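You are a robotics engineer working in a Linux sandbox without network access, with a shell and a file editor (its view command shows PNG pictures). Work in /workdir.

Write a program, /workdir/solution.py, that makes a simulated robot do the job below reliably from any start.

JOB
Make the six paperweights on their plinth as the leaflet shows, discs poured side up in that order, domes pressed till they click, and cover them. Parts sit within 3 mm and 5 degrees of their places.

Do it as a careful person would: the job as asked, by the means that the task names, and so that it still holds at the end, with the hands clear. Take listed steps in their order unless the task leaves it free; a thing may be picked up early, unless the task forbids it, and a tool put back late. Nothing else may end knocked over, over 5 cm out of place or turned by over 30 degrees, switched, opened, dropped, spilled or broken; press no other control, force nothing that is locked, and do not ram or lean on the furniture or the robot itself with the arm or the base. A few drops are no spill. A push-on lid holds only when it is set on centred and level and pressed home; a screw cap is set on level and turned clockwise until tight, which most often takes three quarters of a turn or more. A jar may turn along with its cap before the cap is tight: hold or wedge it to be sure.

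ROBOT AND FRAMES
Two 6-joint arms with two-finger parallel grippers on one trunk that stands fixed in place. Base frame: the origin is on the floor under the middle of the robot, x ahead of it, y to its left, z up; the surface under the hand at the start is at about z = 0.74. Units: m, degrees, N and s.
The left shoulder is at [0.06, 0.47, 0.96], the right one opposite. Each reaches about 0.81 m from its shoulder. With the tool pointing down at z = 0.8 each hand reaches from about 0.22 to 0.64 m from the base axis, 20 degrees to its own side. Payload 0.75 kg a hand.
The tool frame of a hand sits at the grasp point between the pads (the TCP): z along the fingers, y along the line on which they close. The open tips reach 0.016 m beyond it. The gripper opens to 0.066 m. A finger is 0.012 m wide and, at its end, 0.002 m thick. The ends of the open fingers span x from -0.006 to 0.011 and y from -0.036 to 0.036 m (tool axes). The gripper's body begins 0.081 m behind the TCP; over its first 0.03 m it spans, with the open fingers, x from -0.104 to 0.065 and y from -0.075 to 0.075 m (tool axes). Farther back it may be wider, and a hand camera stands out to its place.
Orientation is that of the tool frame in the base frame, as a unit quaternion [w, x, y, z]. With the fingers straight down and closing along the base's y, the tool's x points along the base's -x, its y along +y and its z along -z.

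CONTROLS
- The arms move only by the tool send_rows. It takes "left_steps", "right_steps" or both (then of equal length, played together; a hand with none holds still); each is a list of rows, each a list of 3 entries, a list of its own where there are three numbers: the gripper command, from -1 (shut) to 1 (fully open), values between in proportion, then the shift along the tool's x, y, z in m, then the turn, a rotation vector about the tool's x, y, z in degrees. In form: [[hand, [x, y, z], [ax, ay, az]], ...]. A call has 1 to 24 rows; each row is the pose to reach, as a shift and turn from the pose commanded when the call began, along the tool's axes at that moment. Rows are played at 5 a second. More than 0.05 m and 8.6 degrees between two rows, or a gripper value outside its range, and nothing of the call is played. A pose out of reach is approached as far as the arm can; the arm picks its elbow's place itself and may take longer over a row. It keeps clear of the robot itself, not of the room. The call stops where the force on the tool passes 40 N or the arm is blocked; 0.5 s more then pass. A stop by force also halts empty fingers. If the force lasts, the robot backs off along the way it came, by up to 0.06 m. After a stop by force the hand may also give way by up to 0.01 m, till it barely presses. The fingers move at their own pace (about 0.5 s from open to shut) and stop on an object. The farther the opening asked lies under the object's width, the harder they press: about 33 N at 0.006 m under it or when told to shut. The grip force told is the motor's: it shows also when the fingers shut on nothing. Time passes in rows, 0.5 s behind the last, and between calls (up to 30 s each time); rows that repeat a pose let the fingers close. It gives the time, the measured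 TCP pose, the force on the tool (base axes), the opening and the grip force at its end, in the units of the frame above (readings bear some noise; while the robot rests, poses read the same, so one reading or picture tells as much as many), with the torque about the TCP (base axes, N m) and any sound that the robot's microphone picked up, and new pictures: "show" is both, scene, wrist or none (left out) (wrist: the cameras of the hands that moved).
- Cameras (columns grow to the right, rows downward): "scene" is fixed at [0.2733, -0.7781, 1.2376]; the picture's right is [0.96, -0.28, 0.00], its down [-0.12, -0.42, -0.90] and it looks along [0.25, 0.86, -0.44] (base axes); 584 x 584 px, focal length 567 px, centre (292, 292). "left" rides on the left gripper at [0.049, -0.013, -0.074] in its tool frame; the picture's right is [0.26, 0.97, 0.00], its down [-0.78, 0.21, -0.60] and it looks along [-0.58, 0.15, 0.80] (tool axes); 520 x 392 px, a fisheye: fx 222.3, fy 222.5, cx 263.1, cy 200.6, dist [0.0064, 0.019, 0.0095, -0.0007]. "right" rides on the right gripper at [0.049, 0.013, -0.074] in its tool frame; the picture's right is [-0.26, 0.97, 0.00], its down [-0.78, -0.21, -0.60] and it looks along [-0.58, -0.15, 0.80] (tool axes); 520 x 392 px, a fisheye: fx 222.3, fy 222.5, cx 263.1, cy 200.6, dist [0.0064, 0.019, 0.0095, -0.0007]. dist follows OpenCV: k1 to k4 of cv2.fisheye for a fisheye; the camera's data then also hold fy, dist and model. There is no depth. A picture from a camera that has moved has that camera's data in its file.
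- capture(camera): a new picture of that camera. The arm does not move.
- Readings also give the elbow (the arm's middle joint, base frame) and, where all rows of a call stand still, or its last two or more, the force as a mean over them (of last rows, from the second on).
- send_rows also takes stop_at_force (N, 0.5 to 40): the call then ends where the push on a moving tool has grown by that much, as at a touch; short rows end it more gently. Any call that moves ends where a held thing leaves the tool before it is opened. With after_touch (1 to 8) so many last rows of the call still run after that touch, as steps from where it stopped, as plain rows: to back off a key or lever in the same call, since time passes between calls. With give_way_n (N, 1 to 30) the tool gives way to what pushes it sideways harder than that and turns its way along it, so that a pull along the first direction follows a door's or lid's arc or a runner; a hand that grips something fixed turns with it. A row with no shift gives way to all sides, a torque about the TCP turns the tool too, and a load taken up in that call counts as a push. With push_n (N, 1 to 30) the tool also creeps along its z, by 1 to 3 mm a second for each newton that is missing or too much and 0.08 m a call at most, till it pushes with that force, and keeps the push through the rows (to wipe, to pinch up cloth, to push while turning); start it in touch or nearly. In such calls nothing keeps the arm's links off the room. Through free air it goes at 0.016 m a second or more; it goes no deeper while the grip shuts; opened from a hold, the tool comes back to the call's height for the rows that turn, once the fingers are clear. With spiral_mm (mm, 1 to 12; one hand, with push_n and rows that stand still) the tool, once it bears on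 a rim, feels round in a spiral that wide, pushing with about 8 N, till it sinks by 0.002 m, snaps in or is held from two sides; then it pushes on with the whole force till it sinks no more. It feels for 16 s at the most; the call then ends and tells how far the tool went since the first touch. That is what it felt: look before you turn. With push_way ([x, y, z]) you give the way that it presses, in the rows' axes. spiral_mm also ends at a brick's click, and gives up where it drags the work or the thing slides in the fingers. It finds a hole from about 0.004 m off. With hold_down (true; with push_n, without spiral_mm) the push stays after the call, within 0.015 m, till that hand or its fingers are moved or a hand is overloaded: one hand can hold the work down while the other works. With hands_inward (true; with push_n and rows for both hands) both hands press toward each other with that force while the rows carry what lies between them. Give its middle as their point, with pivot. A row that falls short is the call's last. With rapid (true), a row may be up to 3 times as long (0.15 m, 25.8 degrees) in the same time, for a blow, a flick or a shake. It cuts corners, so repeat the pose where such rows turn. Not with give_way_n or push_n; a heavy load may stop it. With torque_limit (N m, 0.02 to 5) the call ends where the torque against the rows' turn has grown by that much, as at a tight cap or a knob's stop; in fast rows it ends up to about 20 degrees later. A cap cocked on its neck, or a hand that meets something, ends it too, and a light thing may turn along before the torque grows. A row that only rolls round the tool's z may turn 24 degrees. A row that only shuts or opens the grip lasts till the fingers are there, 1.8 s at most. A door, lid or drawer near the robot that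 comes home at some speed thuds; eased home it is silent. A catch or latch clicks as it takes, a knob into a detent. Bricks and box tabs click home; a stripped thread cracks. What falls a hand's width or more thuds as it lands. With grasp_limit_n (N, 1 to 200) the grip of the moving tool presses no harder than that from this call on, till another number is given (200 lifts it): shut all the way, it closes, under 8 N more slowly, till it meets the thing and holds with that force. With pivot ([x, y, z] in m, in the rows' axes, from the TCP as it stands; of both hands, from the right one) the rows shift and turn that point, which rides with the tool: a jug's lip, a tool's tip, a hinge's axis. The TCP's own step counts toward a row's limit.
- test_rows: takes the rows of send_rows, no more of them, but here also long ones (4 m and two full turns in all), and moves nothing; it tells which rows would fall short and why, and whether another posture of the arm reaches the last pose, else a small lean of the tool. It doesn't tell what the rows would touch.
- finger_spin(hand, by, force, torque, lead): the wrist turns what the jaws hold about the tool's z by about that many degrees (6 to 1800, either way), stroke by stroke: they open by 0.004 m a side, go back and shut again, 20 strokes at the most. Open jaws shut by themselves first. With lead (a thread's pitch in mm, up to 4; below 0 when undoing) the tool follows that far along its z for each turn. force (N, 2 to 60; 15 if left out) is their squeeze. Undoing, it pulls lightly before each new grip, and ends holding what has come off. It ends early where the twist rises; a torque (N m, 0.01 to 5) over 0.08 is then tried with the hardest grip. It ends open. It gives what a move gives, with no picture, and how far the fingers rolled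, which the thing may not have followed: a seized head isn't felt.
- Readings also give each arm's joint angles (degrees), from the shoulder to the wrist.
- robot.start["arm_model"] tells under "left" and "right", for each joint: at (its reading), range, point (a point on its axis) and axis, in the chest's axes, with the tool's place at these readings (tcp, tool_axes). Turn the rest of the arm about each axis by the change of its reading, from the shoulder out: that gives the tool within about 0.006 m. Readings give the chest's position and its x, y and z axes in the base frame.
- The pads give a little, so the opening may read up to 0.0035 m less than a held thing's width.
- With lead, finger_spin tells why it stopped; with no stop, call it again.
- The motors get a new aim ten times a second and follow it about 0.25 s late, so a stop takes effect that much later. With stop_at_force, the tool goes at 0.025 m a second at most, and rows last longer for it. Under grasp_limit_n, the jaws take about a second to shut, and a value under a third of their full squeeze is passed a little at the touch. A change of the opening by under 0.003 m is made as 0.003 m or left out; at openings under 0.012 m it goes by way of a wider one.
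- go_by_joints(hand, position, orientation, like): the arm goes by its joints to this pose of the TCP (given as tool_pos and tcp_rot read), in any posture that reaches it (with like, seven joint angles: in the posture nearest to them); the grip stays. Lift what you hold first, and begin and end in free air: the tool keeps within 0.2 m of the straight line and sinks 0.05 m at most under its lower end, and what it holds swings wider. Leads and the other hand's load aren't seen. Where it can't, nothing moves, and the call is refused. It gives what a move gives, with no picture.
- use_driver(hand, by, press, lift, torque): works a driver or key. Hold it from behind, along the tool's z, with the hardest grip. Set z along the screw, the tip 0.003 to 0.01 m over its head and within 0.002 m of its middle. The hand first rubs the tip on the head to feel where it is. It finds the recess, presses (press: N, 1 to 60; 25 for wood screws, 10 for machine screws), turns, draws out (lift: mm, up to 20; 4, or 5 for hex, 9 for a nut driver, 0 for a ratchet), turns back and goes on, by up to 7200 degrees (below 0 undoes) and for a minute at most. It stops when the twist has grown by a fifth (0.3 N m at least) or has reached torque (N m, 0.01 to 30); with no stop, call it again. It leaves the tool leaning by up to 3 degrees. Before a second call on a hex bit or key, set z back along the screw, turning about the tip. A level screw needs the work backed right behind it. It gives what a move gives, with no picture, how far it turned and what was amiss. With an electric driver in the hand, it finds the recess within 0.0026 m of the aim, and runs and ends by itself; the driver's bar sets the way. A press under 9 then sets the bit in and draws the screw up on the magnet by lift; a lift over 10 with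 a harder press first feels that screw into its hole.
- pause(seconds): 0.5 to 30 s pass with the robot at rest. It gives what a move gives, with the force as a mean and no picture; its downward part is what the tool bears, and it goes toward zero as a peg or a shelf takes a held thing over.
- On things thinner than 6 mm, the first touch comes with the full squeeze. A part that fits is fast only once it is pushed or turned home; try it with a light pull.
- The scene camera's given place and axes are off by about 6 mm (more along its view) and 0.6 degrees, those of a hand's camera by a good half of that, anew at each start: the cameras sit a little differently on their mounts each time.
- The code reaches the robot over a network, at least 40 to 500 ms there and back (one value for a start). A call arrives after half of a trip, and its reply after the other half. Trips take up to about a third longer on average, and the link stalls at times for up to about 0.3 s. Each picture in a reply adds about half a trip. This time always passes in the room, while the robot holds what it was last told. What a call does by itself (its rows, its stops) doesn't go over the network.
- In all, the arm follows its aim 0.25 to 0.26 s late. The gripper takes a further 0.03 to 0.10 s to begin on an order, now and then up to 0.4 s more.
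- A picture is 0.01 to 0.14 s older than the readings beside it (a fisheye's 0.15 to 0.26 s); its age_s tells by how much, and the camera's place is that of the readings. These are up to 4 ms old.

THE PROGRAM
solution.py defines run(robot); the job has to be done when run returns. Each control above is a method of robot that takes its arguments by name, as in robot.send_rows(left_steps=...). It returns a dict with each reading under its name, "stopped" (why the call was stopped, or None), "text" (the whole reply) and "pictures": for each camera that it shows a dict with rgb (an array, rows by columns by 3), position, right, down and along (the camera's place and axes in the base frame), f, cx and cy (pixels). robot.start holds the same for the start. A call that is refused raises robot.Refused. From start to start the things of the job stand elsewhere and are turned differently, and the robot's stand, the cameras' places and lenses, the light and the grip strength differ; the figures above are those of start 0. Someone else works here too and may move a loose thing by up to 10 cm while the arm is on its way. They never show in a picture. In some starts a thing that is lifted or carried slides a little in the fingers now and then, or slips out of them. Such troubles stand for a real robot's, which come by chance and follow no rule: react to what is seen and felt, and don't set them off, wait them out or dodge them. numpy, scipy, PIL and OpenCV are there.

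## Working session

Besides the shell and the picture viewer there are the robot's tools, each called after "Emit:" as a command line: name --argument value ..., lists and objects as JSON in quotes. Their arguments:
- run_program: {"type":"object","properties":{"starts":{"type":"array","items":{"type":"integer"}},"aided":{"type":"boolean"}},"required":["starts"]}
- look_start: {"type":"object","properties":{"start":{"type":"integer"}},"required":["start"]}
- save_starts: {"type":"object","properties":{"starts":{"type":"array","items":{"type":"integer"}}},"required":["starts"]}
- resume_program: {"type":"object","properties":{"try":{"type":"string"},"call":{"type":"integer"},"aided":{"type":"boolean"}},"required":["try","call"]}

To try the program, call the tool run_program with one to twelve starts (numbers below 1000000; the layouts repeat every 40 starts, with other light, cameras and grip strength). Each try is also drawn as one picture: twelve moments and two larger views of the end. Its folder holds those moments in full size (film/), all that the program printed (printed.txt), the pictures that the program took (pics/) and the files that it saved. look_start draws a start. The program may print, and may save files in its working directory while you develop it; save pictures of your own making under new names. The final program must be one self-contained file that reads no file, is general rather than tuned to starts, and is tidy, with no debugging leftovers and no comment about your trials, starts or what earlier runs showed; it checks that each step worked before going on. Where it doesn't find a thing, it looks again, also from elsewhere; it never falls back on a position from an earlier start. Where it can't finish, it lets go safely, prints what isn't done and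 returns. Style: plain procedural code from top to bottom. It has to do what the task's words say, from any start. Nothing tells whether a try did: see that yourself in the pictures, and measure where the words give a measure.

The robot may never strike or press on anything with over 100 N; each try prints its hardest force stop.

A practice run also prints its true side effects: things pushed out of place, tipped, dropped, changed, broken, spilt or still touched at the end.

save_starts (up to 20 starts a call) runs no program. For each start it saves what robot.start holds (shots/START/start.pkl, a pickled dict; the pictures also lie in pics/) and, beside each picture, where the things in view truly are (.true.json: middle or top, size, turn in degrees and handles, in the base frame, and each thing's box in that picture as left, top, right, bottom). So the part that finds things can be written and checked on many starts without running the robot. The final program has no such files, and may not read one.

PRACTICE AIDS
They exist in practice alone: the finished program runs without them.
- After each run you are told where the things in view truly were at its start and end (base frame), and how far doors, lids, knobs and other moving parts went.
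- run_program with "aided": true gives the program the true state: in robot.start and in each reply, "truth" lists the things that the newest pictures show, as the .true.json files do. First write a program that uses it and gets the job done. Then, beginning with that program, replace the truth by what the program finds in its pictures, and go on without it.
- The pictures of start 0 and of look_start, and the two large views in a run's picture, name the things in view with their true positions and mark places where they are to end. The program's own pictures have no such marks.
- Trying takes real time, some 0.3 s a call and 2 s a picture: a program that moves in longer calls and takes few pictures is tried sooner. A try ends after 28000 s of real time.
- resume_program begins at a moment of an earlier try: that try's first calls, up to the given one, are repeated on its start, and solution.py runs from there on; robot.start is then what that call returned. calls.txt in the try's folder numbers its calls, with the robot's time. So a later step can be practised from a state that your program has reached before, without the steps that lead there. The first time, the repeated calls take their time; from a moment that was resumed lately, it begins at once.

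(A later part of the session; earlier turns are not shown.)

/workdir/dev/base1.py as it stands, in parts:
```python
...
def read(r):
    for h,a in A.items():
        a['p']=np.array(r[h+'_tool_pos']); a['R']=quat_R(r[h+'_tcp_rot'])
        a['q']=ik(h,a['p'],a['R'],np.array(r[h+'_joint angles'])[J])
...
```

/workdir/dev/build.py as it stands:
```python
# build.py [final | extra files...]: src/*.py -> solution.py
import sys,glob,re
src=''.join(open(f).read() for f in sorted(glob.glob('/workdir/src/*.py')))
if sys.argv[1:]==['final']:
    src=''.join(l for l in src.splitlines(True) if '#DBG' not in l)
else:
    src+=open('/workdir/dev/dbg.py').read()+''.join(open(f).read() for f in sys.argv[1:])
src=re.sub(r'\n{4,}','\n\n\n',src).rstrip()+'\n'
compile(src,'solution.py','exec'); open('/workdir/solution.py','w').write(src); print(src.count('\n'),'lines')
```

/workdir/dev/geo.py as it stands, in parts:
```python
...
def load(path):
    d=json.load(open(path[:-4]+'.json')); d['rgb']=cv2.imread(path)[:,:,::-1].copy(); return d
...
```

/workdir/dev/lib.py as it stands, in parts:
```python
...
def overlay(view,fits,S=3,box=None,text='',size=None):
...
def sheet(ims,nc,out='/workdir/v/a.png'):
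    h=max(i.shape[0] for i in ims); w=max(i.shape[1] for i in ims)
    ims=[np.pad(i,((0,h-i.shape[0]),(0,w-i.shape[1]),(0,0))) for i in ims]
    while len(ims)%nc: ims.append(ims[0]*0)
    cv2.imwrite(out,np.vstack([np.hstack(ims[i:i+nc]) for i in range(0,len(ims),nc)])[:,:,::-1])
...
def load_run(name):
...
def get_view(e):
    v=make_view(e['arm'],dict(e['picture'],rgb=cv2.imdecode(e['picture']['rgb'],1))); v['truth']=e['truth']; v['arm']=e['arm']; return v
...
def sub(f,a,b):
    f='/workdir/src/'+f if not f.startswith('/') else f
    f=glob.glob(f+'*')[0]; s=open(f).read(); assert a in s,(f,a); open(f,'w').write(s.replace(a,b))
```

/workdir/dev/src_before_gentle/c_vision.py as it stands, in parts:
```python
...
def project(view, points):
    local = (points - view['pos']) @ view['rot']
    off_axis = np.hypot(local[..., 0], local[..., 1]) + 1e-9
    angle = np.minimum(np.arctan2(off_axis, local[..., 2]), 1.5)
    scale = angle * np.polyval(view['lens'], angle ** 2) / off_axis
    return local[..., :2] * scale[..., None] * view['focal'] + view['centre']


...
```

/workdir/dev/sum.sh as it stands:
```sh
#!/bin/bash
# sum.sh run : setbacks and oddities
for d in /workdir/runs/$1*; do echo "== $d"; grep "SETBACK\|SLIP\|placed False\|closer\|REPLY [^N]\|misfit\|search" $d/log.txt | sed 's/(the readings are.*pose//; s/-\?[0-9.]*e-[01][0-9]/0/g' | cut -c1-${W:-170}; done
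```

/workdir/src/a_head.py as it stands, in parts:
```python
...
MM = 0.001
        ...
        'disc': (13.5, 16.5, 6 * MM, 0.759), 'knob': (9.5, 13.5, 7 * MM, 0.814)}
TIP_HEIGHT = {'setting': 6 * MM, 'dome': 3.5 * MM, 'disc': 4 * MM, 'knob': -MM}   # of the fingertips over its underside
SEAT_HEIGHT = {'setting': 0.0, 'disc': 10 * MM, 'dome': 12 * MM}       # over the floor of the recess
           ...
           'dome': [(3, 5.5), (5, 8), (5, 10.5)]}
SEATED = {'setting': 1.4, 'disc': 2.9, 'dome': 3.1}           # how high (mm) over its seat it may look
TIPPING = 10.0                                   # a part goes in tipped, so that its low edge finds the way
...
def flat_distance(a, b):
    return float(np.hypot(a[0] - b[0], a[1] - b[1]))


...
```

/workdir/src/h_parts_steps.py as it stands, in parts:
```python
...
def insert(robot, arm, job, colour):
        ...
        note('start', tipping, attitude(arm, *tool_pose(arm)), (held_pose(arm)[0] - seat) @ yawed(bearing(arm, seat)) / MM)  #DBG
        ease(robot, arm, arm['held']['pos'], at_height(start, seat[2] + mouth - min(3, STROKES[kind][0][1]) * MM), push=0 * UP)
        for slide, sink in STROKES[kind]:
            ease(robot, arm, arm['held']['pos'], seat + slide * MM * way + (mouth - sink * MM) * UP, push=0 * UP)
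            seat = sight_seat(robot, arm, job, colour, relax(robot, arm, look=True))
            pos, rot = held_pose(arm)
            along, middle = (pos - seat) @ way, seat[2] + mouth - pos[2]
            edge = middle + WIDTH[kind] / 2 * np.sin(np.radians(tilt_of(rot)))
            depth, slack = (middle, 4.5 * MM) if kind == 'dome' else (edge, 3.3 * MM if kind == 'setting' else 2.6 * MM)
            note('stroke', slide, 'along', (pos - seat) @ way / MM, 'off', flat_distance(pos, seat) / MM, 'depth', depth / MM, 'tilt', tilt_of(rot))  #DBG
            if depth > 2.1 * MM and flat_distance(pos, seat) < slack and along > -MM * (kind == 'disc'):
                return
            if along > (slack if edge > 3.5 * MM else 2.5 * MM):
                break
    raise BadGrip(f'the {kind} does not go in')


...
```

Emit:
run_program --starts '[3,11,2,13,0,1]'

```text
start 3: the program ran to its end; ended at 1058 s after 448 calls; force stops 0; side effects: none; picture: runs/032_start3/film.png
truly, at the start (base frame, m): slate plinth middle [0.592, -0.038, 0.752], turned -76.0 degrees; metal setting middle [0.517, 0.219, 0.758], turned 16.0 degrees; teal poured disc middle [0.54, -0.357, 0.759], turned -90.0 degrees; metal setting middle [0.553, 0.152, 0.758], turned -90.0 degrees; orange poured disc middle [0.598, -0.357, 0.759], turned -90.0 degrees; metal setting middle [0.604, 0.218, 0.758], turned 24.0 degrees; purple poured disc middle [0.54, -0.233, 0.759], turned -90.0 degrees; metal setting middle [0.625, 0.152, 0.758], turned -90.0 degrees; yellow poured disc middle [0.598, -0.295, 0.759], turned -90.0 degrees; metal setting middle [0.697, 0.224, 0.758], turned -90.0 degrees; blue poured disc middle [0.598, -0.233, 0.759], turned -90.0 degrees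; metal setting middle [0.697, 0.152, 0.758], turned -90.0 degrees; pink poured disc middle [0.54, -0.295, 0.759], turned -90.0 degrees; clear cover middle [0.723, -0.295, 0.784], turned -90.0 degrees; glass dome middle [0.52, 0.394, 0.758], turned -5.0 degrees; glass dome middle [0.519, 0.306, 0.76], turned -139.0 degrees
truly, at the end (base frame, m): slate plinth middle [0.3, -0.009, 0.752], turned -97.0 degrees; metal setting middle [0.258, -0.07, 0.77], turned -19.0 degrees; teal poured disc middle [0.343, 0.05, 0.775], turned -74.0 degrees; metal setting middle [0.268, -0.006, 0.77], turned -118.0 degrees; orange poured disc middle [0.332, -0.014, 0.775], turned -26.0 degrees; metal setting middle [0.277, 0.059, 0.77], turned -15.0 degrees; purple poured disc middle [0.326, -0.08, 0.775], turned -65.0 degrees; metal setting middle [0.326, -0.079, 0.77], turned -133.0 degrees; yellow poured disc middle [0.277, 0.059, 0.775], turned -42.0 degrees; metal setting middle [0.342, 0.051, 0.77], turned -127.0 degrees; blue poured disc middle [0.269, -0.005, 0.775], turned -30.0 degrees; metal setting middle [0.332, -0.014, 0.77], turned -115.0 degrees; pink poured disc middle [0.257, -0.071, 0.775], turned -43.0 degrees; clear cover middle [0.3, -0.009, 0.791], turned -97.0 degrees; glass dome middle [0.258, -0.07, 0.784], turned -31.0 degrees; glass dome middle [0.268, -0.006, 0.784], turned 174.0 degrees

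start 11: the program ran to its end; ended at 839 s after 392 calls; force stops 0; side effects: none; picture: runs/032_start11/film.png
truly, at the start (base frame, m): slate plinth middle [0.468, -0.035, 0.752], turned -63.0 degrees; metal setting middle [0.455, 0.221, 0.758], turned -87.0 degrees; teal poured disc middle [0.435, -0.36, 0.759], turned -93.0 degrees; metal setting middle [0.459, 0.15, 0.758], turned -87.0 degrees; orange poured disc middle [0.493, -0.364, 0.759], turned -93.0 degrees; metal setting middle [0.527, 0.225, 0.758], turned -87.0 degrees; purple poured disc middle [0.443, -0.237, 0.759], turned -93.0 degrees; metal setting middle [0.531, 0.153, 0.758], turned -87.0 degrees; yellow poured disc middle [0.497, -0.302, 0.759], turned -93.0 degrees; metal setting middle [0.599, 0.229, 0.758], turned -87.0 degrees; blue poured disc middle [0.501, -0.24, 0.759], turned -93.0 degrees; metal setting middle [0.635, 0.127, 0.758], turned 22.0 degrees; pink poured disc middle [0.439, -0.298, 0.759], turned -93.0 degrees; clear cover middle [0.622, -0.309, 0.784], turned -93.0 degrees; glass dome middle [0.447, 0.365, 0.76], turned -87.0 degrees; glass dome middle [0.451, 0.293, 0.76], turned -87.0 degrees
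truly, at the end (base frame, m): slate plinth middle [0.334, -0.014, 0.752], turned -63.0 degrees; metal setting middle [0.335, -0.089, 0.77], turned -120.0 degrees; teal poured disc middle [0.334, 0.059, 0.775], turned -50.0 degrees; metal setting middle [0.306, -0.029, 0.77], turned -112.0 degrees; orange poured disc middle [0.364, -0.001, 0.775], turned -51.0 degrees; metal setting middle [0.276, 0.03, 0.77], turned 163.0 degrees; purple poured disc middle [0.393, -0.06, 0.775], turned -75.0 degrees; metal setting middle [0.393, -0.06, 0.77], turned -113.0 degrees; yellow poured disc middle [0.277, 0.03, 0.775], turned -48.0 degrees; metal setting middle [0.364, -0.001, 0.77], turned -125.0 degrees; blue poured disc middle [0.307, -0.03, 0.775], turned -77.0 degrees; metal setting middle [0.334, 0.058, 0.77], turned -4.0 degrees; pink poured disc middle [0.336, -0.089, 0.775], turned -64.0 degrees; clear cover middle [0.335, -0.014, 0.791], turned -63.0 degrees; glass dome middle [0.335, -0.089, 0.784], turned -136.0 degrees; glass dome middle [0.306, -0.029, 0.784], turned -127.0 degrees

start 2: the program ran to its end; ended at 1032 s after 460 calls; force stops 0; side effects: none; picture: runs/032_start2/film.png
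truly, at the start (base frame, m): slate plinth middle [0.533, 0.018, 0.752], turned -162.0 degrees; metal setting middle [0.553, 0.274, 0.758], turned -90.0 degrees; teal poured disc middle [0.54, -0.307, 0.759], turned -90.0 degrees; metal setting middle [0.553, 0.202, 0.758], turned -90.0 degrees; orange poured disc middle [0.598, -0.307, 0.759], turned -90.0 degrees; metal setting middle [0.625, 0.274, 0.758], turned -90.0 degrees; purple poured disc middle [0.54, -0.183, 0.759], turned -90.0 degrees; metal setting middle [0.634, 0.192, 0.758], turned 149.0 degrees; yellow poured disc middle [0.598, -0.245, 0.759], turned -90.0 degrees; metal setting middle [0.697, 0.274, 0.758], turned -90.0 degrees; blue poured disc middle [0.598, -0.183, 0.759], turned -90.0 degrees; metal setting middle [0.725, 0.194, 0.758], turned 44.0 degrees; pink poured disc middle [0.54, -0.245, 0.759], turned -90.0 degrees; clear cover middle [0.723, -0.245, 0.784], turned -90.0 degrees; glass dome middle [0.521, 0.418, 0.76], turned -135.0 degrees; glass dome middle [0.508, 0.343, 0.758], turned 126.0 degrees
truly, at the end (base frame, m): slate plinth middle [0.314, -0.002, 0.752], turned -155.0 degrees; metal setting middle [0.3, 0.027, 0.77], turned -130.0 degrees; teal poured disc middle [0.387, -0.006, 0.775], turned -51.0 degrees; metal setting middle [0.241, 0.0, 0.77], turned -129.0 degrees; orange poured disc middle [0.327, -0.032, 0.775], turned -60.0 degrees; metal setting middle [0.359, 0.054, 0.77], turned -122.0 degrees; purple poured disc middle [0.267, -0.062, 0.775], turned -2.0 degrees; metal setting middle [0.267, -0.061, 0.77], turned 106.0 degrees; yellow poured disc middle [0.359, 0.054, 0.775], turned -21.0 degrees; metal setting middle [0.327, -0.032, 0.77],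 turned -131.0 degrees; blue poured disc middle [0.3, 0.027, 0.775], turned -15.0 degrees; metal setting middle [0.388, -0.005, 0.77], turned 7.0 degrees; pink poured disc middle [0.242, 0.0, 0.775], turned -50.0 degrees; clear cover middle [0.314, -0.002, 0.791], turned 25.0 degrees; glass dome middle [0.241, 0.0, 0.784], turned 157.0 degrees; glass dome middle [0.3, 0.027, 0.784], turned 83.0 degrees

start 13: the program ran to its end; ended at 1088 s after 491 calls; force stops 0; side effects: none; picture: runs/032_start13/film.png
truly, at the start (base frame, m): slate plinth middle [0.569, 0.007, 0.752], turned -79.0 degrees; metal setting middle [0.553, 0.274, 0.758], turned -90.0 degrees; teal poured disc middle [0.54, -0.307, 0.759], turned -90.0 degrees; metal setting middle [0.553, 0.202, 0.758], turned -90.0 degrees; orange poured disc middle [0.598, -0.307, 0.759], turned -90.0 degrees; metal setting middle [0.625, 0.274, 0.758], turned -90.0 degrees; purple poured disc middle [0.54, -0.183, 0.759], turned -90.0 degrees; metal setting middle [0.628, 0.188, 0.758], turned -61.0 degrees; yellow poured disc middle [0.598, -0.245, 0.759], turned -90.0 degrees; metal setting middle [0.697, 0.274, 0.758], turned -90.0 degrees; blue poured disc middle [0.598, -0.183, 0.759], turned -90.0 degrees; metal setting middle [0.697, 0.202, 0.758], turned -90.0 degrees; pink poured disc middle [0.54, -0.245, 0.759], turned -90.0 degrees; clear cover middle [0.723, -0.245, 0.784], turned -90.0 degrees; glass dome middle [0.529, 0.399, 0.76], turned 10.0 degrees; glass dome middle [0.537, 0.332, 0.76], turned 178.0 degrees
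truly, at the end (base frame, m): slate plinth middle [0.331, 0.005, 0.752], turned -57.0 degrees; metal setting middle [0.34, -0.069, 0.77], turned -132.0 degrees; teal poured disc middle [0.322, 0.077, 0.775], turned -45.0 degrees; metal setting middle [0.303, -0.014, 0.77], turned -123.0 degrees; orange poured disc middle [0.358, 0.021, 0.775], turned -45.0 degrees; metal setting middle [0.268, 0.041, 0.77], turned -135.0 degrees; purple poured disc middle [0.394, -0.033, 0.775], turned -10.0 degrees; metal setting middle [0.394, -0.033, 0.77], turned -93.0 degrees; yellow poured disc middle [0.268, 0.041, 0.775], turned -30.0 degrees; metal setting middle [0.358, 0.021, 0.77], turned -133.0 degrees; metal setting middle [0.321, 0.078, 0.77], turned -122.0 degrees; pink poured disc middle [0.34, -0.068, 0.775], turned -60.0 degrees; clear cover middle [0.331, 0.005, 0.791], turned -57.0 degrees; glass dome middle [0.34, -0.069, 0.784], turned -43.0 degrees; glass dome middle [0.303, -0.014, 0.784], turned 131.0 degrees; glass dome middle [0.394, -0.033, 0.784], turned 127.0 degrees

start 0: the program ran to its end; ended at 836 s after 403 calls; force stops 0; side effects: none; picture: runs/032_start0/film.png
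truly, at the start (base frame, m): slate plinth middle [0.523, 0.032, 0.752], turned 6.0 degrees; metal setting middle [0.453, 0.274, 0.758], turned -90.0 degrees; teal poured disc middle [0.443, -0.295, 0.759], turned -88.0 degrees; metal setting middle [0.418, 0.2, 0.758], turned -96.0 degrees; orange poured disc middle [0.501, -0.293, 0.759], turned -88.0 degrees; metal setting middle [0.525, 0.274, 0.758], turned -90.0 degrees; purple poured disc middle [0.439, -0.171, 0.759], turned -88.0 degrees; metal setting middle [0.525, 0.202, 0.758], turned -90.0 degrees; yellow poured disc middle [0.499, -0.231, 0.759], turned -88.0 degrees; metal setting middle [0.597, 0.274, 0.758], turned -90.0 degrees; blue poured disc middle [0.496, -0.169, 0.759], turned -88.0 degrees; metal setting middle [0.597, 0.202, 0.758], turned -90.0 degrees; pink poured disc middle [0.441, -0.233, 0.759], turned -88.0 degrees; clear cover middle [0.624, -0.227, 0.784], turned -88.0 degrees; glass dome middle [0.416, 0.413, 0.76], turned 28.0 degrees; glass dome middle [0.453, 0.346, 0.76], turned -90.0 degrees
truly, at the end (base frame, m): slate plinth middle [0.321, 0.013, 0.752], turned 13.0 degrees; metal setting middle [0.249, 0.028, 0.77], turned -133.0 degrees; teal poured disc middle [0.393, -0.005, 0.775], turned -60.0 degrees; metal setting middle [0.315, 0.044, 0.77], turned -111.0 degrees; orange poured disc middle [0.33, -0.02, 0.775], turned -51.0 degrees; metal setting middle [0.378, 0.059, 0.77], turned -120.0 degrees; purple poured disc middle [0.263, -0.036, 0.775], turned -69.0 degrees; metal setting middle [0.264, -0.036, 0.77], turned -126.0 degrees; yellow poured disc middle [0.378, 0.059, 0.775], turned -39.0 degrees; metal setting middle [0.329, -0.02, 0.77], turned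 -132.0 degrees; blue poured disc middle [0.315, 0.044, 0.775], turned -48.0 degrees; metal setting middle [0.392, -0.005, 0.77], turned -123.0 degrees; clear cover middle [0.321, 0.012, 0.791], turned 13.0 degrees; glass dome middle [0.249, 0.028, 0.784], turned -30.0 degrees; glass dome middle [0.315, 0.044, 0.784], turned -138.0 degrees; glass dome middle [0.378, 0.059, 0.784], turned -134.0 degrees

start 1: the program ran to its end; ended at 826 s after 402 calls; force stops 0; side effects: none; picture: runs/032_start1/film.png
truly, at the start (base frame, m): slate plinth middle [0.546, -0.033, 0.752], turned -76.0 degrees; metal setting middle [0.503, 0.224, 0.758], turned -90.0 degrees; teal poured disc middle [0.49, -0.357, 0.759], turned -90.0 degrees; metal setting middle [0.503, 0.152, 0.758], turned -90.0 degrees; orange poured disc middle [0.548, -0.357, 0.759], turned -90.0 degrees; metal setting middle [0.575, 0.224, 0.758], turned -90.0 degrees; purple poured disc middle [0.49, -0.233, 0.759], turned -90.0 degrees; metal setting middle [0.575, 0.152, 0.758], turned -90.0 degrees; yellow poured disc middle [0.548, -0.295, 0.759], turned -90.0 degrees; metal setting middle [0.647, 0.224, 0.758], turned -90.0 degrees; blue poured disc middle [0.548, -0.233, 0.759], turned -90.0 degrees; metal setting middle [0.676, 0.156, 0.758], turned -114.0 degrees; pink poured disc middle [0.49, -0.295, 0.759], turned -90.0 degrees; clear cover middle [0.673, -0.295, 0.784], turned -90.0 degrees; glass dome middle [0.48, 0.386, 0.76], turned -172.0 degrees; glass dome middle [0.503, 0.296, 0.76], turned -90.0 degrees
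truly, at the end (base frame, m): slate plinth middle [0.304, -0.005, 0.752], turned -87.0 degrees; metal setting middle [0.275, -0.073, 0.77], turned -127.0 degrees; teal poured disc middle [0.334, 0.063, 0.775], turned -43.0 degrees; metal setting middle [0.272, -0.008, 0.77], turned -121.0 degrees; orange poured disc middle [0.338, -0.002, 0.775], turned -49.0 degrees; metal setting middle [0.269, 0.059, 0.77], turned -127.0 degrees; purple poured disc middle [0.341, -0.071, 0.775], turned -64.0 degrees; metal setting middle [0.341, -0.07, 0.77], turned -120.0 degrees; yellow poured disc middle [0.269, 0.058, 0.775], turned -42.0 degrees; metal setting middle [0.338, -0.002, 0.77], turned -127.0 degrees; blue poured disc middle [0.272, -0.007, 0.775], turned -36.0 degrees; metal setting middle [0.334, 0.063, 0.77], turned -139.0 degrees; pink poured disc middle [0.275, -0.074, 0.775], turned -48.0 degrees; clear cover middle [0.305, -0.004, 0.791], turned -87.0 degrees; glass dome middle [0.275, -0.073, 0.784], turned 132.0 degrees; glass dome middle [0.272, -0.008, 0.784], turned -135.0 degrees
```

```bash
cd /workdir; dev/sum.sh 032; cat > dev/discs.py <<'EOF'
# discs.py run : crops of every placed disc (and the last view)
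exec(open('/workdir/dev/lib.py').read())
ims=[]
for d in sorted(x for p in sys.argv[1:] for x in glob.glob('/workdir/runs/'+p+'*')):
    name=os.path.basename(d); V,K=load_run(name+'/'[:0]) if False else (None,None)
    V={};K=[]
    with open(d+'/views.pkl','rb') as f:
        while True:
            try: e=pickle.load(f)
            except Exception: break
            if 'tag' in e: K.append(e)
            else: V[e['n']]=e
    row=[]
    for k in K:
        if k['tag']=='placed' and k['fits'][0]['kind']=='disc':
            v=get_view(V[k['n']]); c=project(v,k['fits'][0]['pos']).astype(int); x,y=np.clip(c[0],50,470),np.clip(c[1],50,342)
            row.append(overlay(v,[],S=1,box=(x-50,y-50,x+50,y+50),text=name[-3:]+' %d'%k['n']))
    row=row[-6:]; ims+=row+[np.zeros((100,100,3),np.uint8)]*(6-len(row))
sheet(ims,12)
EOF
python3 dev/discs.py 032
```

```text
== /workdir/runs/032_start0
c4 v0 search ((0.737 384 17.7) (0.724 384 17.4) (0.723 384 17.3) (0.106 325 4.1))
c8 v4 search ((0.706 404 11.8) (0.7 404 11.3) (0.691 404 11.6) (0.335 293 3.5))
c21 v6 search ((0.744 391 17.2) (0.728 391 17.1) (0.722 390 17.5) (0.384 243 3.3))
c36 v8 search ((0.734 358 17.9) (0.212 264 3.4) (0.724 360 17.3) (0.228 221 3.4))
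c42 v12 search ((0.693 388 17.9) (0.677 388 17.4) (0.681 388 18.1) (0.447 333 4.0))
c186 v67 SETBACK the disc needs another grip
c396 v126    misfit [0.32 0.47 5.03] [0.57 -0.48 -0.23] -0.0386 [3.53 4.87 5.20 6.54]
c400 v127    misfit [0.26 -0.12 -1.69] [0.10 -0.12 0.10] -1.0 [-2.01 -1.79 -1.60 -1.38]
== /workdir/runs/032_start1
c4 v0 search ((0.778 314 12.3) (0.761 313 13.1) (0.762 314 13.0) (0.469 285 7.5))
c6 v1 search ((0.716 399 22.9) (0.714 397 21.2) (0.707 396 21.8) (0.612 252 10.2))
c21 v5 search ((0.74 404 21.7) (0.736 404 20.6) (0.728 404 20.0) (0.481 332 7.2))
c36 v7 search ((0.731 396 20.2) (0.727 396 19.5) (0.726 396 21.2) (0.461 334 6.8))
c41 v11 search ((0.703 269 18.7) (0.693 269 19.0) (0.678 269 18.1) (0.465 226 4.7))
c134 v46 SETBACK the setting needs another grip
c395 v122    misfit [0.32 -0.85 5.01] [0.06 0.09 -0.08] -0.575 [5.10 5.24 4.79 4.93]
c399 v123    misfit [0.94 -1.13 -0.59] [0.09 0.05 -0.10] -0.289 [-0.61 -0.40 -0.78 -0.58]
== /workdir/runs/032_start11
c4 v0 search ((0.732 354 11.7) (0.717 354 11.9) (0.288 350 1.9) (0.718 354 11.2))
c6 v1 search ((0.73 404 19.1) (0.712 404 19.2) (0.712 404 19.7) (0.482 330 8.2))
c22 v5 search ((0.719 404 18.2) (0.719 404 19.0) (0.715 404 17.4) (0.449 366 5.2))
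c27 v9 search ((0.684 404 15.3) (0.667 404 14.0) (0.679 404 14.8) (0.378 404 3.6))
c77 v29 placed False setting yellow setting (0.385 170 [-0.69 2.36 0.75] 0) (0.547 170 [-0.77 3.63 1.56] 7.1)
c78 v30 placed False setting yellow setting (0.413 170 [-0.51 2.45 0.74] 0) (0.553 172 [-0.46 3.66 1.39] 7.4)
c107 v42 SETBACK the setting is not where it was seen
c385 v129    misfit [-0.01 -0.73 6.23] [0.27 0.17 0.15] -0.779 [6.22 6.84 5.62 6.25]
c389 v130    misfit [-0.12 -0.56 -1.48] [0.05 0.16 0.16] -0.705 [-1.26 -1.15 -1.80 -1.69]
== /workdir/runs/032_start13
c4 v0 search ((0.734 346 10.7) (0.721 346 11.4) (0.719 349 10.7) (0.418 318 2.3))
c14 v3 REPLY stopped in row 4 (left hand): the held thing left the tool; the commanded pose is now the measured one (stopped in row 4 (left hand): the held thing left the
c16 v4 search ((0.678 404 11.2) (0.674 404 11.1) (0.672 404 11.5) (0.443 357 3.3))
c34 v6 search ((0.666 404 14.1) (0.666 404 14.2) (0.664 404 14.1) (0.359 404 2.6))
c40 v10 search ((0.716 404 15.7) (0.72 404 15.0) (0.713 404 15.9) (0.522 312 7.5))
c73 v25 closer setting [616.5 274.1 750.5] 0.563 0.864
c99 v32 SETBACK the setting needs another grip
c123 v41 closer setting [688.7 273.9 750.7] 0.544 0.736
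c244 v85 SETBACK the disc does not go in
c296 v105 SETBACK the disc does not go in
c479 v156    misfit [1.84 -0.59 8.55] [0.07 0.33 0.77] 0.916 [9.04 9.20 7.90 8.07]
c480 v157    misfit [1.89 0.07 7.84] [0.13 0.80 1.87] 2.0 [9.06 9.40 6.29 6.63]
c481 v158    misfit [2.27 0.03 7.05] [0.20 1.13 1.99] 2.2 [8.76 9.27 4.85 5.36]
c484 v160    misfit [-0.09 0.96 5.30] [-0.76 0.09 0.39] -0.619 [6.34 4.57 6.03 4.27]
c488 v161    misfit [0.21 0.01 -0.51] [0.08 -0.22 -0.51] -0.473 [-0.98 -0.80 -0.22 -0.04]
== /workdir/runs/032_start2
c4 v0 search ((0.656 159 11.1) (0.563 145 1.9) (0.354 236 3.2) (0.245 224 2.7))
c19 v4 search ((0.611 184 17.8) (0.448 240 3.2) (0.445 185 2.5) (0.604 182 16.0))
c33 v6 search ((0.638 221 18.6) (0.555 210 10.8) (0.413 132 3.0) (0.633 216 15.9))
c39 v10 search ((0.529 357 19.5) (0.528 356 19.1) (0.519 356 19.0) (0.107 384 2.5))
c49 v15 REPLY stopped in row 6 (left hand): the held thing left the tool; the commanded pose is now the measured one (stopped in row 6 (left hand): the held thing left th
c49 v15 SLIP [507.3 237.8 836.3]
c80 v27 closer setting [381.5 107.2 734.3] 0.305 0.462
c81 v28 closer setting [379.1 100.7 768.1] 0.349 0.715
c82 v29 closer setting [530.3 199.9 744.4] 0.276 0.0938
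c101 v36 closer setting [379.7 104.0 736.0] 0.329 0.496
c117 v43 closer setting [381.5 106.7 740.6] 0.325 0.356
c133 v50 closer setting [380.1 103.5 731.3] 0.333 0.517
c141 v52 SETBACK the setting needs another grip
c314 v107 REPLY stopped in row 5 (left hand): the held thing left the tool; the commanded pose is now the measured one (stopped in row 5 (left hand): the held thing left 
c314 v107 SLIP [602.6 384.8 836.0]
c321 v109 REPLY stopped in row 5 (left hand): the held thing left the tool; the commanded pose is now the measured one (stopped in row 5 (left hand): the held thing left 
c321 v109 SLIP [600.7 327.4 834.7]
c439 v143    misfit [-1.32 0.04 9.55] [-0.05 -0.18 -1.08] 0.908 [9.29 9.17 9.92 9.80]
c440 v144    misfit [-0.96 -0.16 9.54] [-0.14 -0.32 -0.81] 0.228 [9.15 8.82 10.3 9.93]
c441 v145    misfit [-0.98 -0.27 9.39] [-0.04 -0.37 -0.93] 0.436 [8.79 8.70 10.1 9.99]
c448 v150    misfit [-1.85 -0.52 8.89] [0.15 -0.94 -0.17] -0.39 [7.09 7.44 10.4 10.7]
c449 v151    misfit [-0.33 1.77 4.74] [0.63 -2.02 -0.42] 1.6 [0.55 2.03 7.54 9.02]
c450 v152    misfit [-1.79 0.14 5.04] [0.42 -1.78 -0.56] 0.0401 [1.48 2.47 7.67 8.66]
c453 v154    misfit [0.03 0.07 6.35] [0.50 0.25 -0.83] 0.528 [6.21 7.37 5.33 6.50]
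c457 v155    misfit [0.17 -0.30 -0.69] [-0.02 -0.15 0.01] -1.2 [-0.93 -0.98 -0.40 -0.44]
== /workdir/runs/032_start3
c4 v0 search ((0.672 326 8.6) (0.668 326 8.9) (0.672 325 8.8) (0.185 313 3.8))
c6 v1 search ((0.722 371 17.3) (0.71 371 16.9) (0.561 244 8.1) (0.701 372 16.8))
c21 v5 search ((0.705 365 20.5) (0.695 365 20.6) (0.69 366 22.5) (0.399 334 5.7))
c23 v7 search ((0.732 219 20.2) (0.744 216 19.9) (0.707 219 20.8) (0.131 204 2.9))
c38 v9 search ((0.659 391 18.8) (0.647 391 19.0) (0.646 390 18.6) (0.379 404 3.8))
c43 v13 search ((0.664 324 15.7) (0.668 325 14.7) (0.659 324 17.0) (0.35 330 4.1))
c119 v44 SETBACK the setting is not where it was seen
c125 v46 SETBACK the setting needs another grip
c154 v57 SETBACK the setting is not where it was seen
c441 v143    misfit [-0.30 1.26 4.72] [-1.15 0.15 -0.01] -1.0 [6.32 3.65 5.81 3.14]
c445 v144    misfit [0.53 -0.55 0.34] [0.21 0.13 0.39] -0.487 [0.32 0.80 -0.11 0.37]
```

View /workdir/v/a.png

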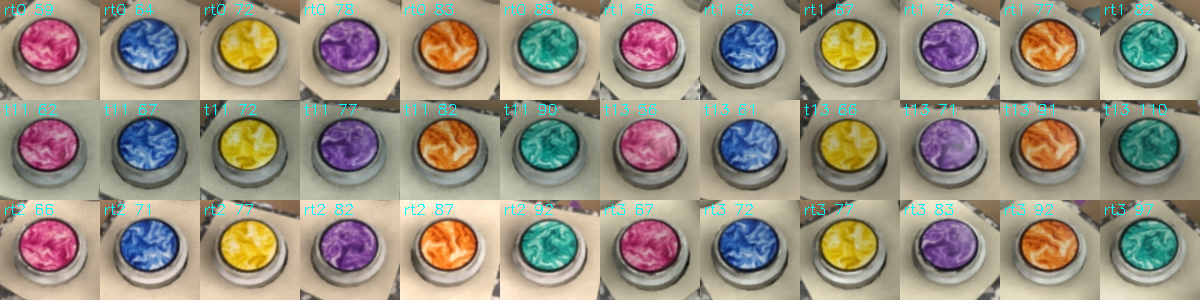

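View /workdir/start0/pics/000_scene.png

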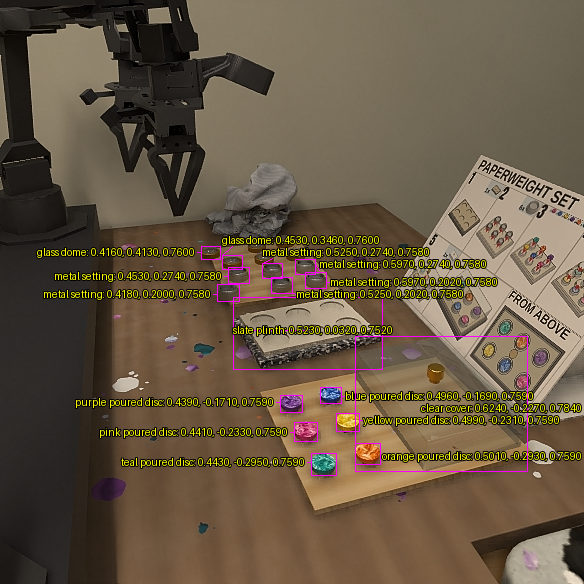

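View /workdir/runs/032_start0/film.png

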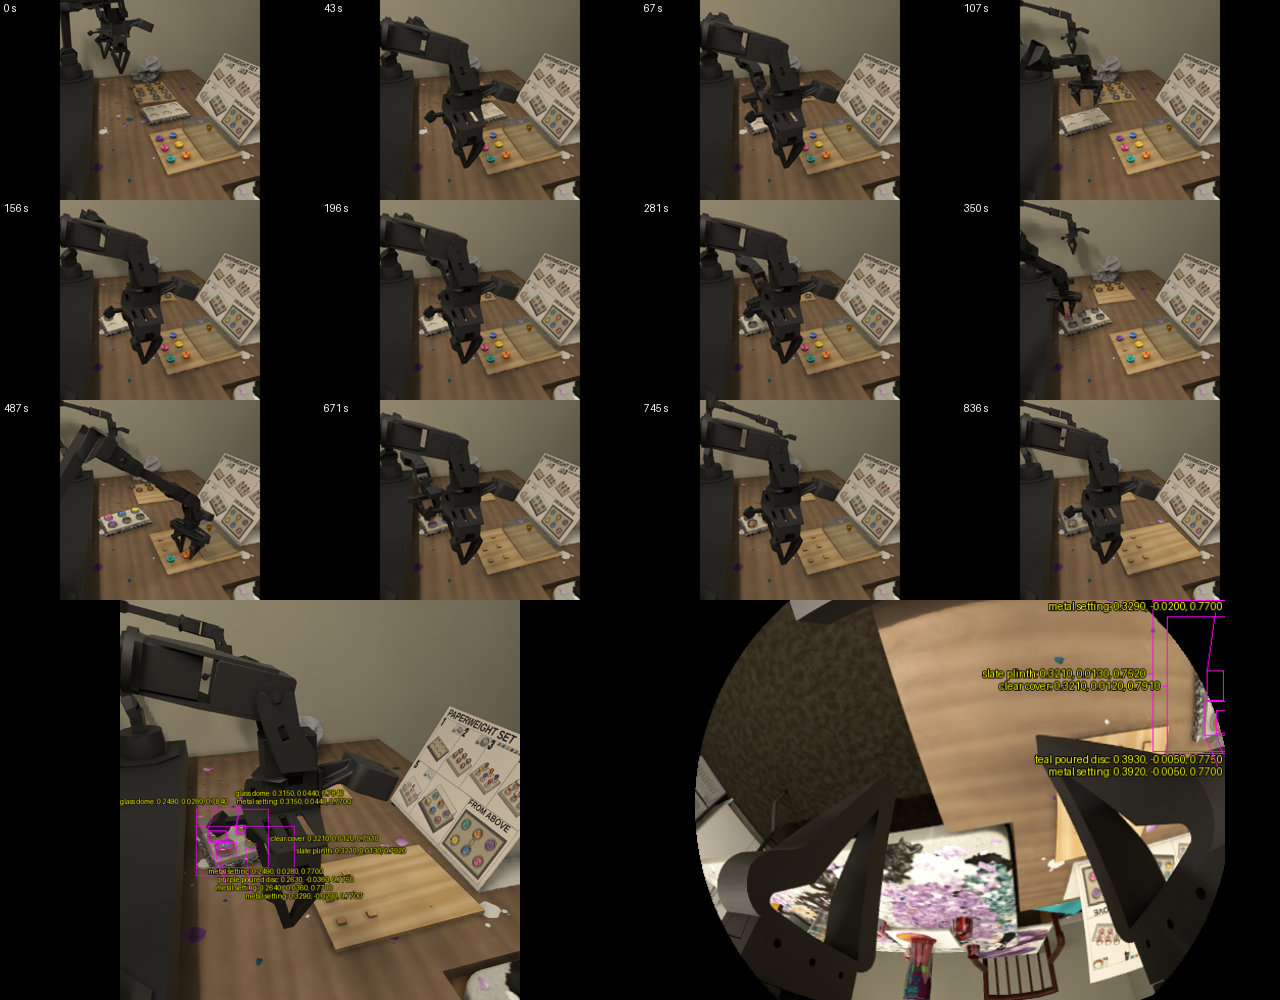

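```bash
cd /workdir && grep "^c7[2-7] " runs/032_start11/log.txt | cut -c1-140; echo; awk '{c=substr($1,2)+0} c>=211&&c<=300' runs/032_start13/log.txt | grep "shut\|held\|gap\|stroke\|start\|foot\|====" | cut -c1-120 | head -70
```

```text
c72 v27    held 0.399 186 [0.52 0.47 18.7] tilt [1.62 10.1 -0.15]
c72 v27    plinth 0.668 165 [0.20 -0.12 0.26] tilt 0.181
c72 v27 gap setting yellow [1.32 1.12 3.72]
c72 v27 stroke 3 along -1.3 off 1.7 depth 3.4 tilt 10.2
c73 v27    miss [-0.07 -0.38 -0.28 -0.20 -0.44 -0.30] [4.59 1.03 4.64]
c74 v28    held 0.399 186 [0.98 0.36 18.3] tilt [1.45 8.75 -0.11]
c74 v28    plinth 0.662 165 [-0.08 0.03 -0.02] tilt 0.225
c74 v28 gap setting yellow [-0.88 0.90 3.82]
c74 v28 stroke 5.5 along 0.878 off 1.3 depth 2.8 tilt 8.9
c76 v28    miss [0.42 0.12 -0.14 0.02 0.12 0.04] [0.16 -3.57 -0.38]
c77 v28    miss [-0.00 0.04 0.07 0.17 -0.13 0.12] [-0.06 -0.39 -0.56]
c77 v29    plinth 0.727 300 [-0.12 -0.00 -0.47] tilt 0.28
c77 v29 placed False setting yellow setting (0.385 170 [-0.69 2.36 0.75] 0) (0.547 170 [-0.77 3.63 1.56] 7.1)

c217 v73 shut [1.85 -0.14 0.88] 28.2 plan [0.96 0.06 19.1]
c218 v74    held 0.604 50 [0.68 -0.51 17.9] tilt [-0.32 10.2 0.03]
c218 v74    foot 0.449 122 [0.06 -1.24 0.00]
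c218 v74 gap disc orange [6.06 -0.28 32.4]
c219 v74 start 10.0 (0.0847 9.5) [3.15 -0.38 15.7]
c222 v75    held 0.689 50 [0.77 -0.49 17.8] tilt [0.33 9.27 -0.01]
c222 v75    foot 0.473 55 [0.32 -1.13 0.00]
c222 v75 gap disc orange [0.44 -0.05 8.80]
c222 v75 stroke 1 along -0.441 off 0.443 depth 1.6 tilt 9.3
c224 v76    held 0.691 50 [1.01 -0.37 17.6] tilt [0.17 8.33 -0.01]
c224 v76    foot 0.494 49 [0.29 -1.34 0.00]
c224 v76 gap disc orange [-0.19 -0.05 8.97]
c224 v76 stroke 2.5 along 0.189 off 0.197 depth 1.2 tilt 8.3
c226 v77    held 0.639 50 [0.62 -0.45 18.1] tilt [0.25 8.52 -0.01]
c226 v77    foot 0.502 36 [-0.19 -1.80 0.00]
c226 v77 gap disc orange [-1.59 -0.32 8.80]
c226 v77 stroke 4 along 1.6 off 1.6 depth 1.4 tilt 8.5
c227 v78    held 0.611 50 [0.37 -0.64 18.5] tilt [-0.24 10.2 0.02]
c227 v78    foot 0.423 112 [-0.31 -1.73 0.00]
c227 v78 gap disc orange [3.56 -1.72 29.8]
c228 v78 start 10.0 (-0.162 9.4) [3.65 0.09 17.3]
c231 v79    held 0.698 50 [0.75 -0.47 18.0] tilt [0.13 9.40 0.03]
c231 v79    foot 0.421 61 [-0.07 -1.66 0.00]
c231 v79 gap disc orange [1.54 -0.03 8.84]
c231 v79 stroke 1 along -1.5 off 1.5 depth 1.6 tilt 9.4
c233 v80    held 0.677 50 [0.64 -0.49 18.1] tilt [0.03 8.84 0.04]
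c233 v80    foot 0.484 41 [-0.19 -1.81 0.00]
c233 v80 gap disc orange [-0.90 0.01 8.63]
c233 v80 stroke 2.5 along 0.902 off 0.902 depth 1.7 tilt 8.8
c235 v81    held 0.628 50 [0.62 -0.55 18.0] tilt [-0.20 7.97 0.06]
c235 v81    foot 0.551 34 [-0.14 -1.88 0.00]
c235 v81 gap disc orange [-1.97 0.13 9.21]
c235 v81 stroke 4 along 2.0 off 2.0 depth 0.871 tilt 8.0
c236 v82    held 0.593 50 [0.63 -0.56 18.1] tilt [-0.05 10.2 0.07]
c236 v82    foot 0.479 116 [-0.36 -1.75 0.00]
c236 v82 gap disc orange [3.72 -0.14 30.2]
c237 v82 start 10.0 (-0.142 9.9) [3.34 -0.05 16.2]
c240 v83    held 0.707 50 [0.80 -0.56 17.9] tilt [-0.10 9.62 0.07]
c240 v83    foot 0.46 57 [-0.13 -1.65 0.00]
c240 v83 gap disc orange [0.87 -0.34 8.63]
c240 v83 stroke 1 along -0.871 off 0.934 depth 1.9 tilt 9.6
c242 v84    held 0.687 50 [0.61 -0.55 18.0] tilt [-0.18 9.72 0.08]
c242 v84    foot 0.485 56 [-0.28 -1.58 0.00]
c242 v84 gap disc orange [0.28 -0.95 8.88]
c242 v84 stroke 2.5 along -0.279 off 0.989 depth 1.7 tilt 9.7
c244 v85    held 0.604 50 [0.53 -0.58 18.4] tilt [0.04 8.58 0.03]
c244 v85    foot 0.554 37 [-0.30 -1.75 0.00]
c244 v85 gap disc orange [-1.29 -0.99 8.62]
c244 v85 stroke 4 along 1.3 off 1.6 depth 1.6 tilt 8.6
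c244 v85 ===== disc orange
c254 v87 shut [-1.59 -0.93 -0.73] 27.9 plan [4.70 0.98 20.7]
c255 v88    held 0.603 50 [3.87 -0.57 22.0] tilt [0.30 9.84 -0.01]
c255 v88    foot 0.438 102 [-0.47 -1.68 0.00]
c255 v88 gap disc orange [1.25 0.50 26.2]
c256 v88 start 10.0 (-0.0971 9.9) [2.34 0.62 15.6]
c259 v89    held 0.645 50 [3.63 -0.58 22.2] tilt [0.13 10.9 -0.05]
c259 v89    foot 0.421 85 [0.01 -1.53 0.00]
c259 v89 gap disc orange [2.09 0.19 10.3]
c259 v89 stroke 1 along -2.1 off 2.1 depth 0.51 tilt 10.9
c261 v90    held 0.637 50 [3.76 -0.50 22.1] tilt [0.48 9.83 -0.09]
c261 v90    foot 0.535 55 [-0.28 -1.88 0.00]
c261 v90 gap disc orange [0.14 0.35 7.73]
c261 v90 stroke 2.5 along -0.143 off 0.376 depth 2.8 tilt 9.8
c264 v91    foot 0.358 148 [-0.49 -1.56 0.00]
c264 v91 ===== disc teal
c269 v93 shut [1.19 -0.04 1.62] 28.2 plan [2.22 0.04 18.7]
c270 v94    held 0.627 50 [2.24 -0.45 18.1] tilt [-0.10 9.00 0.03]
c270 v94    foot 0.424 105 [1.01 -0.75 0.00]
c270 v94 gap disc teal [0.37 2.23 26.2]
c271 v94 start 10.0 (0.104 14.2) [3.56 -0.17 16.6]
```

```bash
cd /workdir && python3 - <<'EOF'
exec(open('/workdir/dev/lib.py').read())
sub('h_parts',"""            depth, slack = (middle, 4.5 * MM) if kind == 'dome' else (edge, 3.3 * MM if kind == 'setting' else 2.6 * MM)
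""","""            depth, (least_depth, least_along, slack) = middle if kind == 'dome' else edge, np.array(READY[kind]) * MM
""")
sub('h_parts',"if depth > 2.1 * MM and flat_distance(pos, seat) < slack and along > -MM * (kind == 'disc'):","if depth > least_depth and along > least_along and flat_distance(pos, seat) < slack:")
sub('a_head','''SEATED = {''','''# Where it may be let go (mm): so far under the mouth and past the seat at the least, and so far off it at the most.
READY = {'setting': (2.3, 0, 3.3), 'disc': (0.5, -1, 2.4), 'dome': (2.3, 0, 4.5)}
SEATED = {''')
sub('a_head',"'disc': 4 * MM, 'knob': -MM","'disc': 4.3 * MM, 'knob': -MM")
EOF
python3 dev/build.py
```

```text
1540 lines
```

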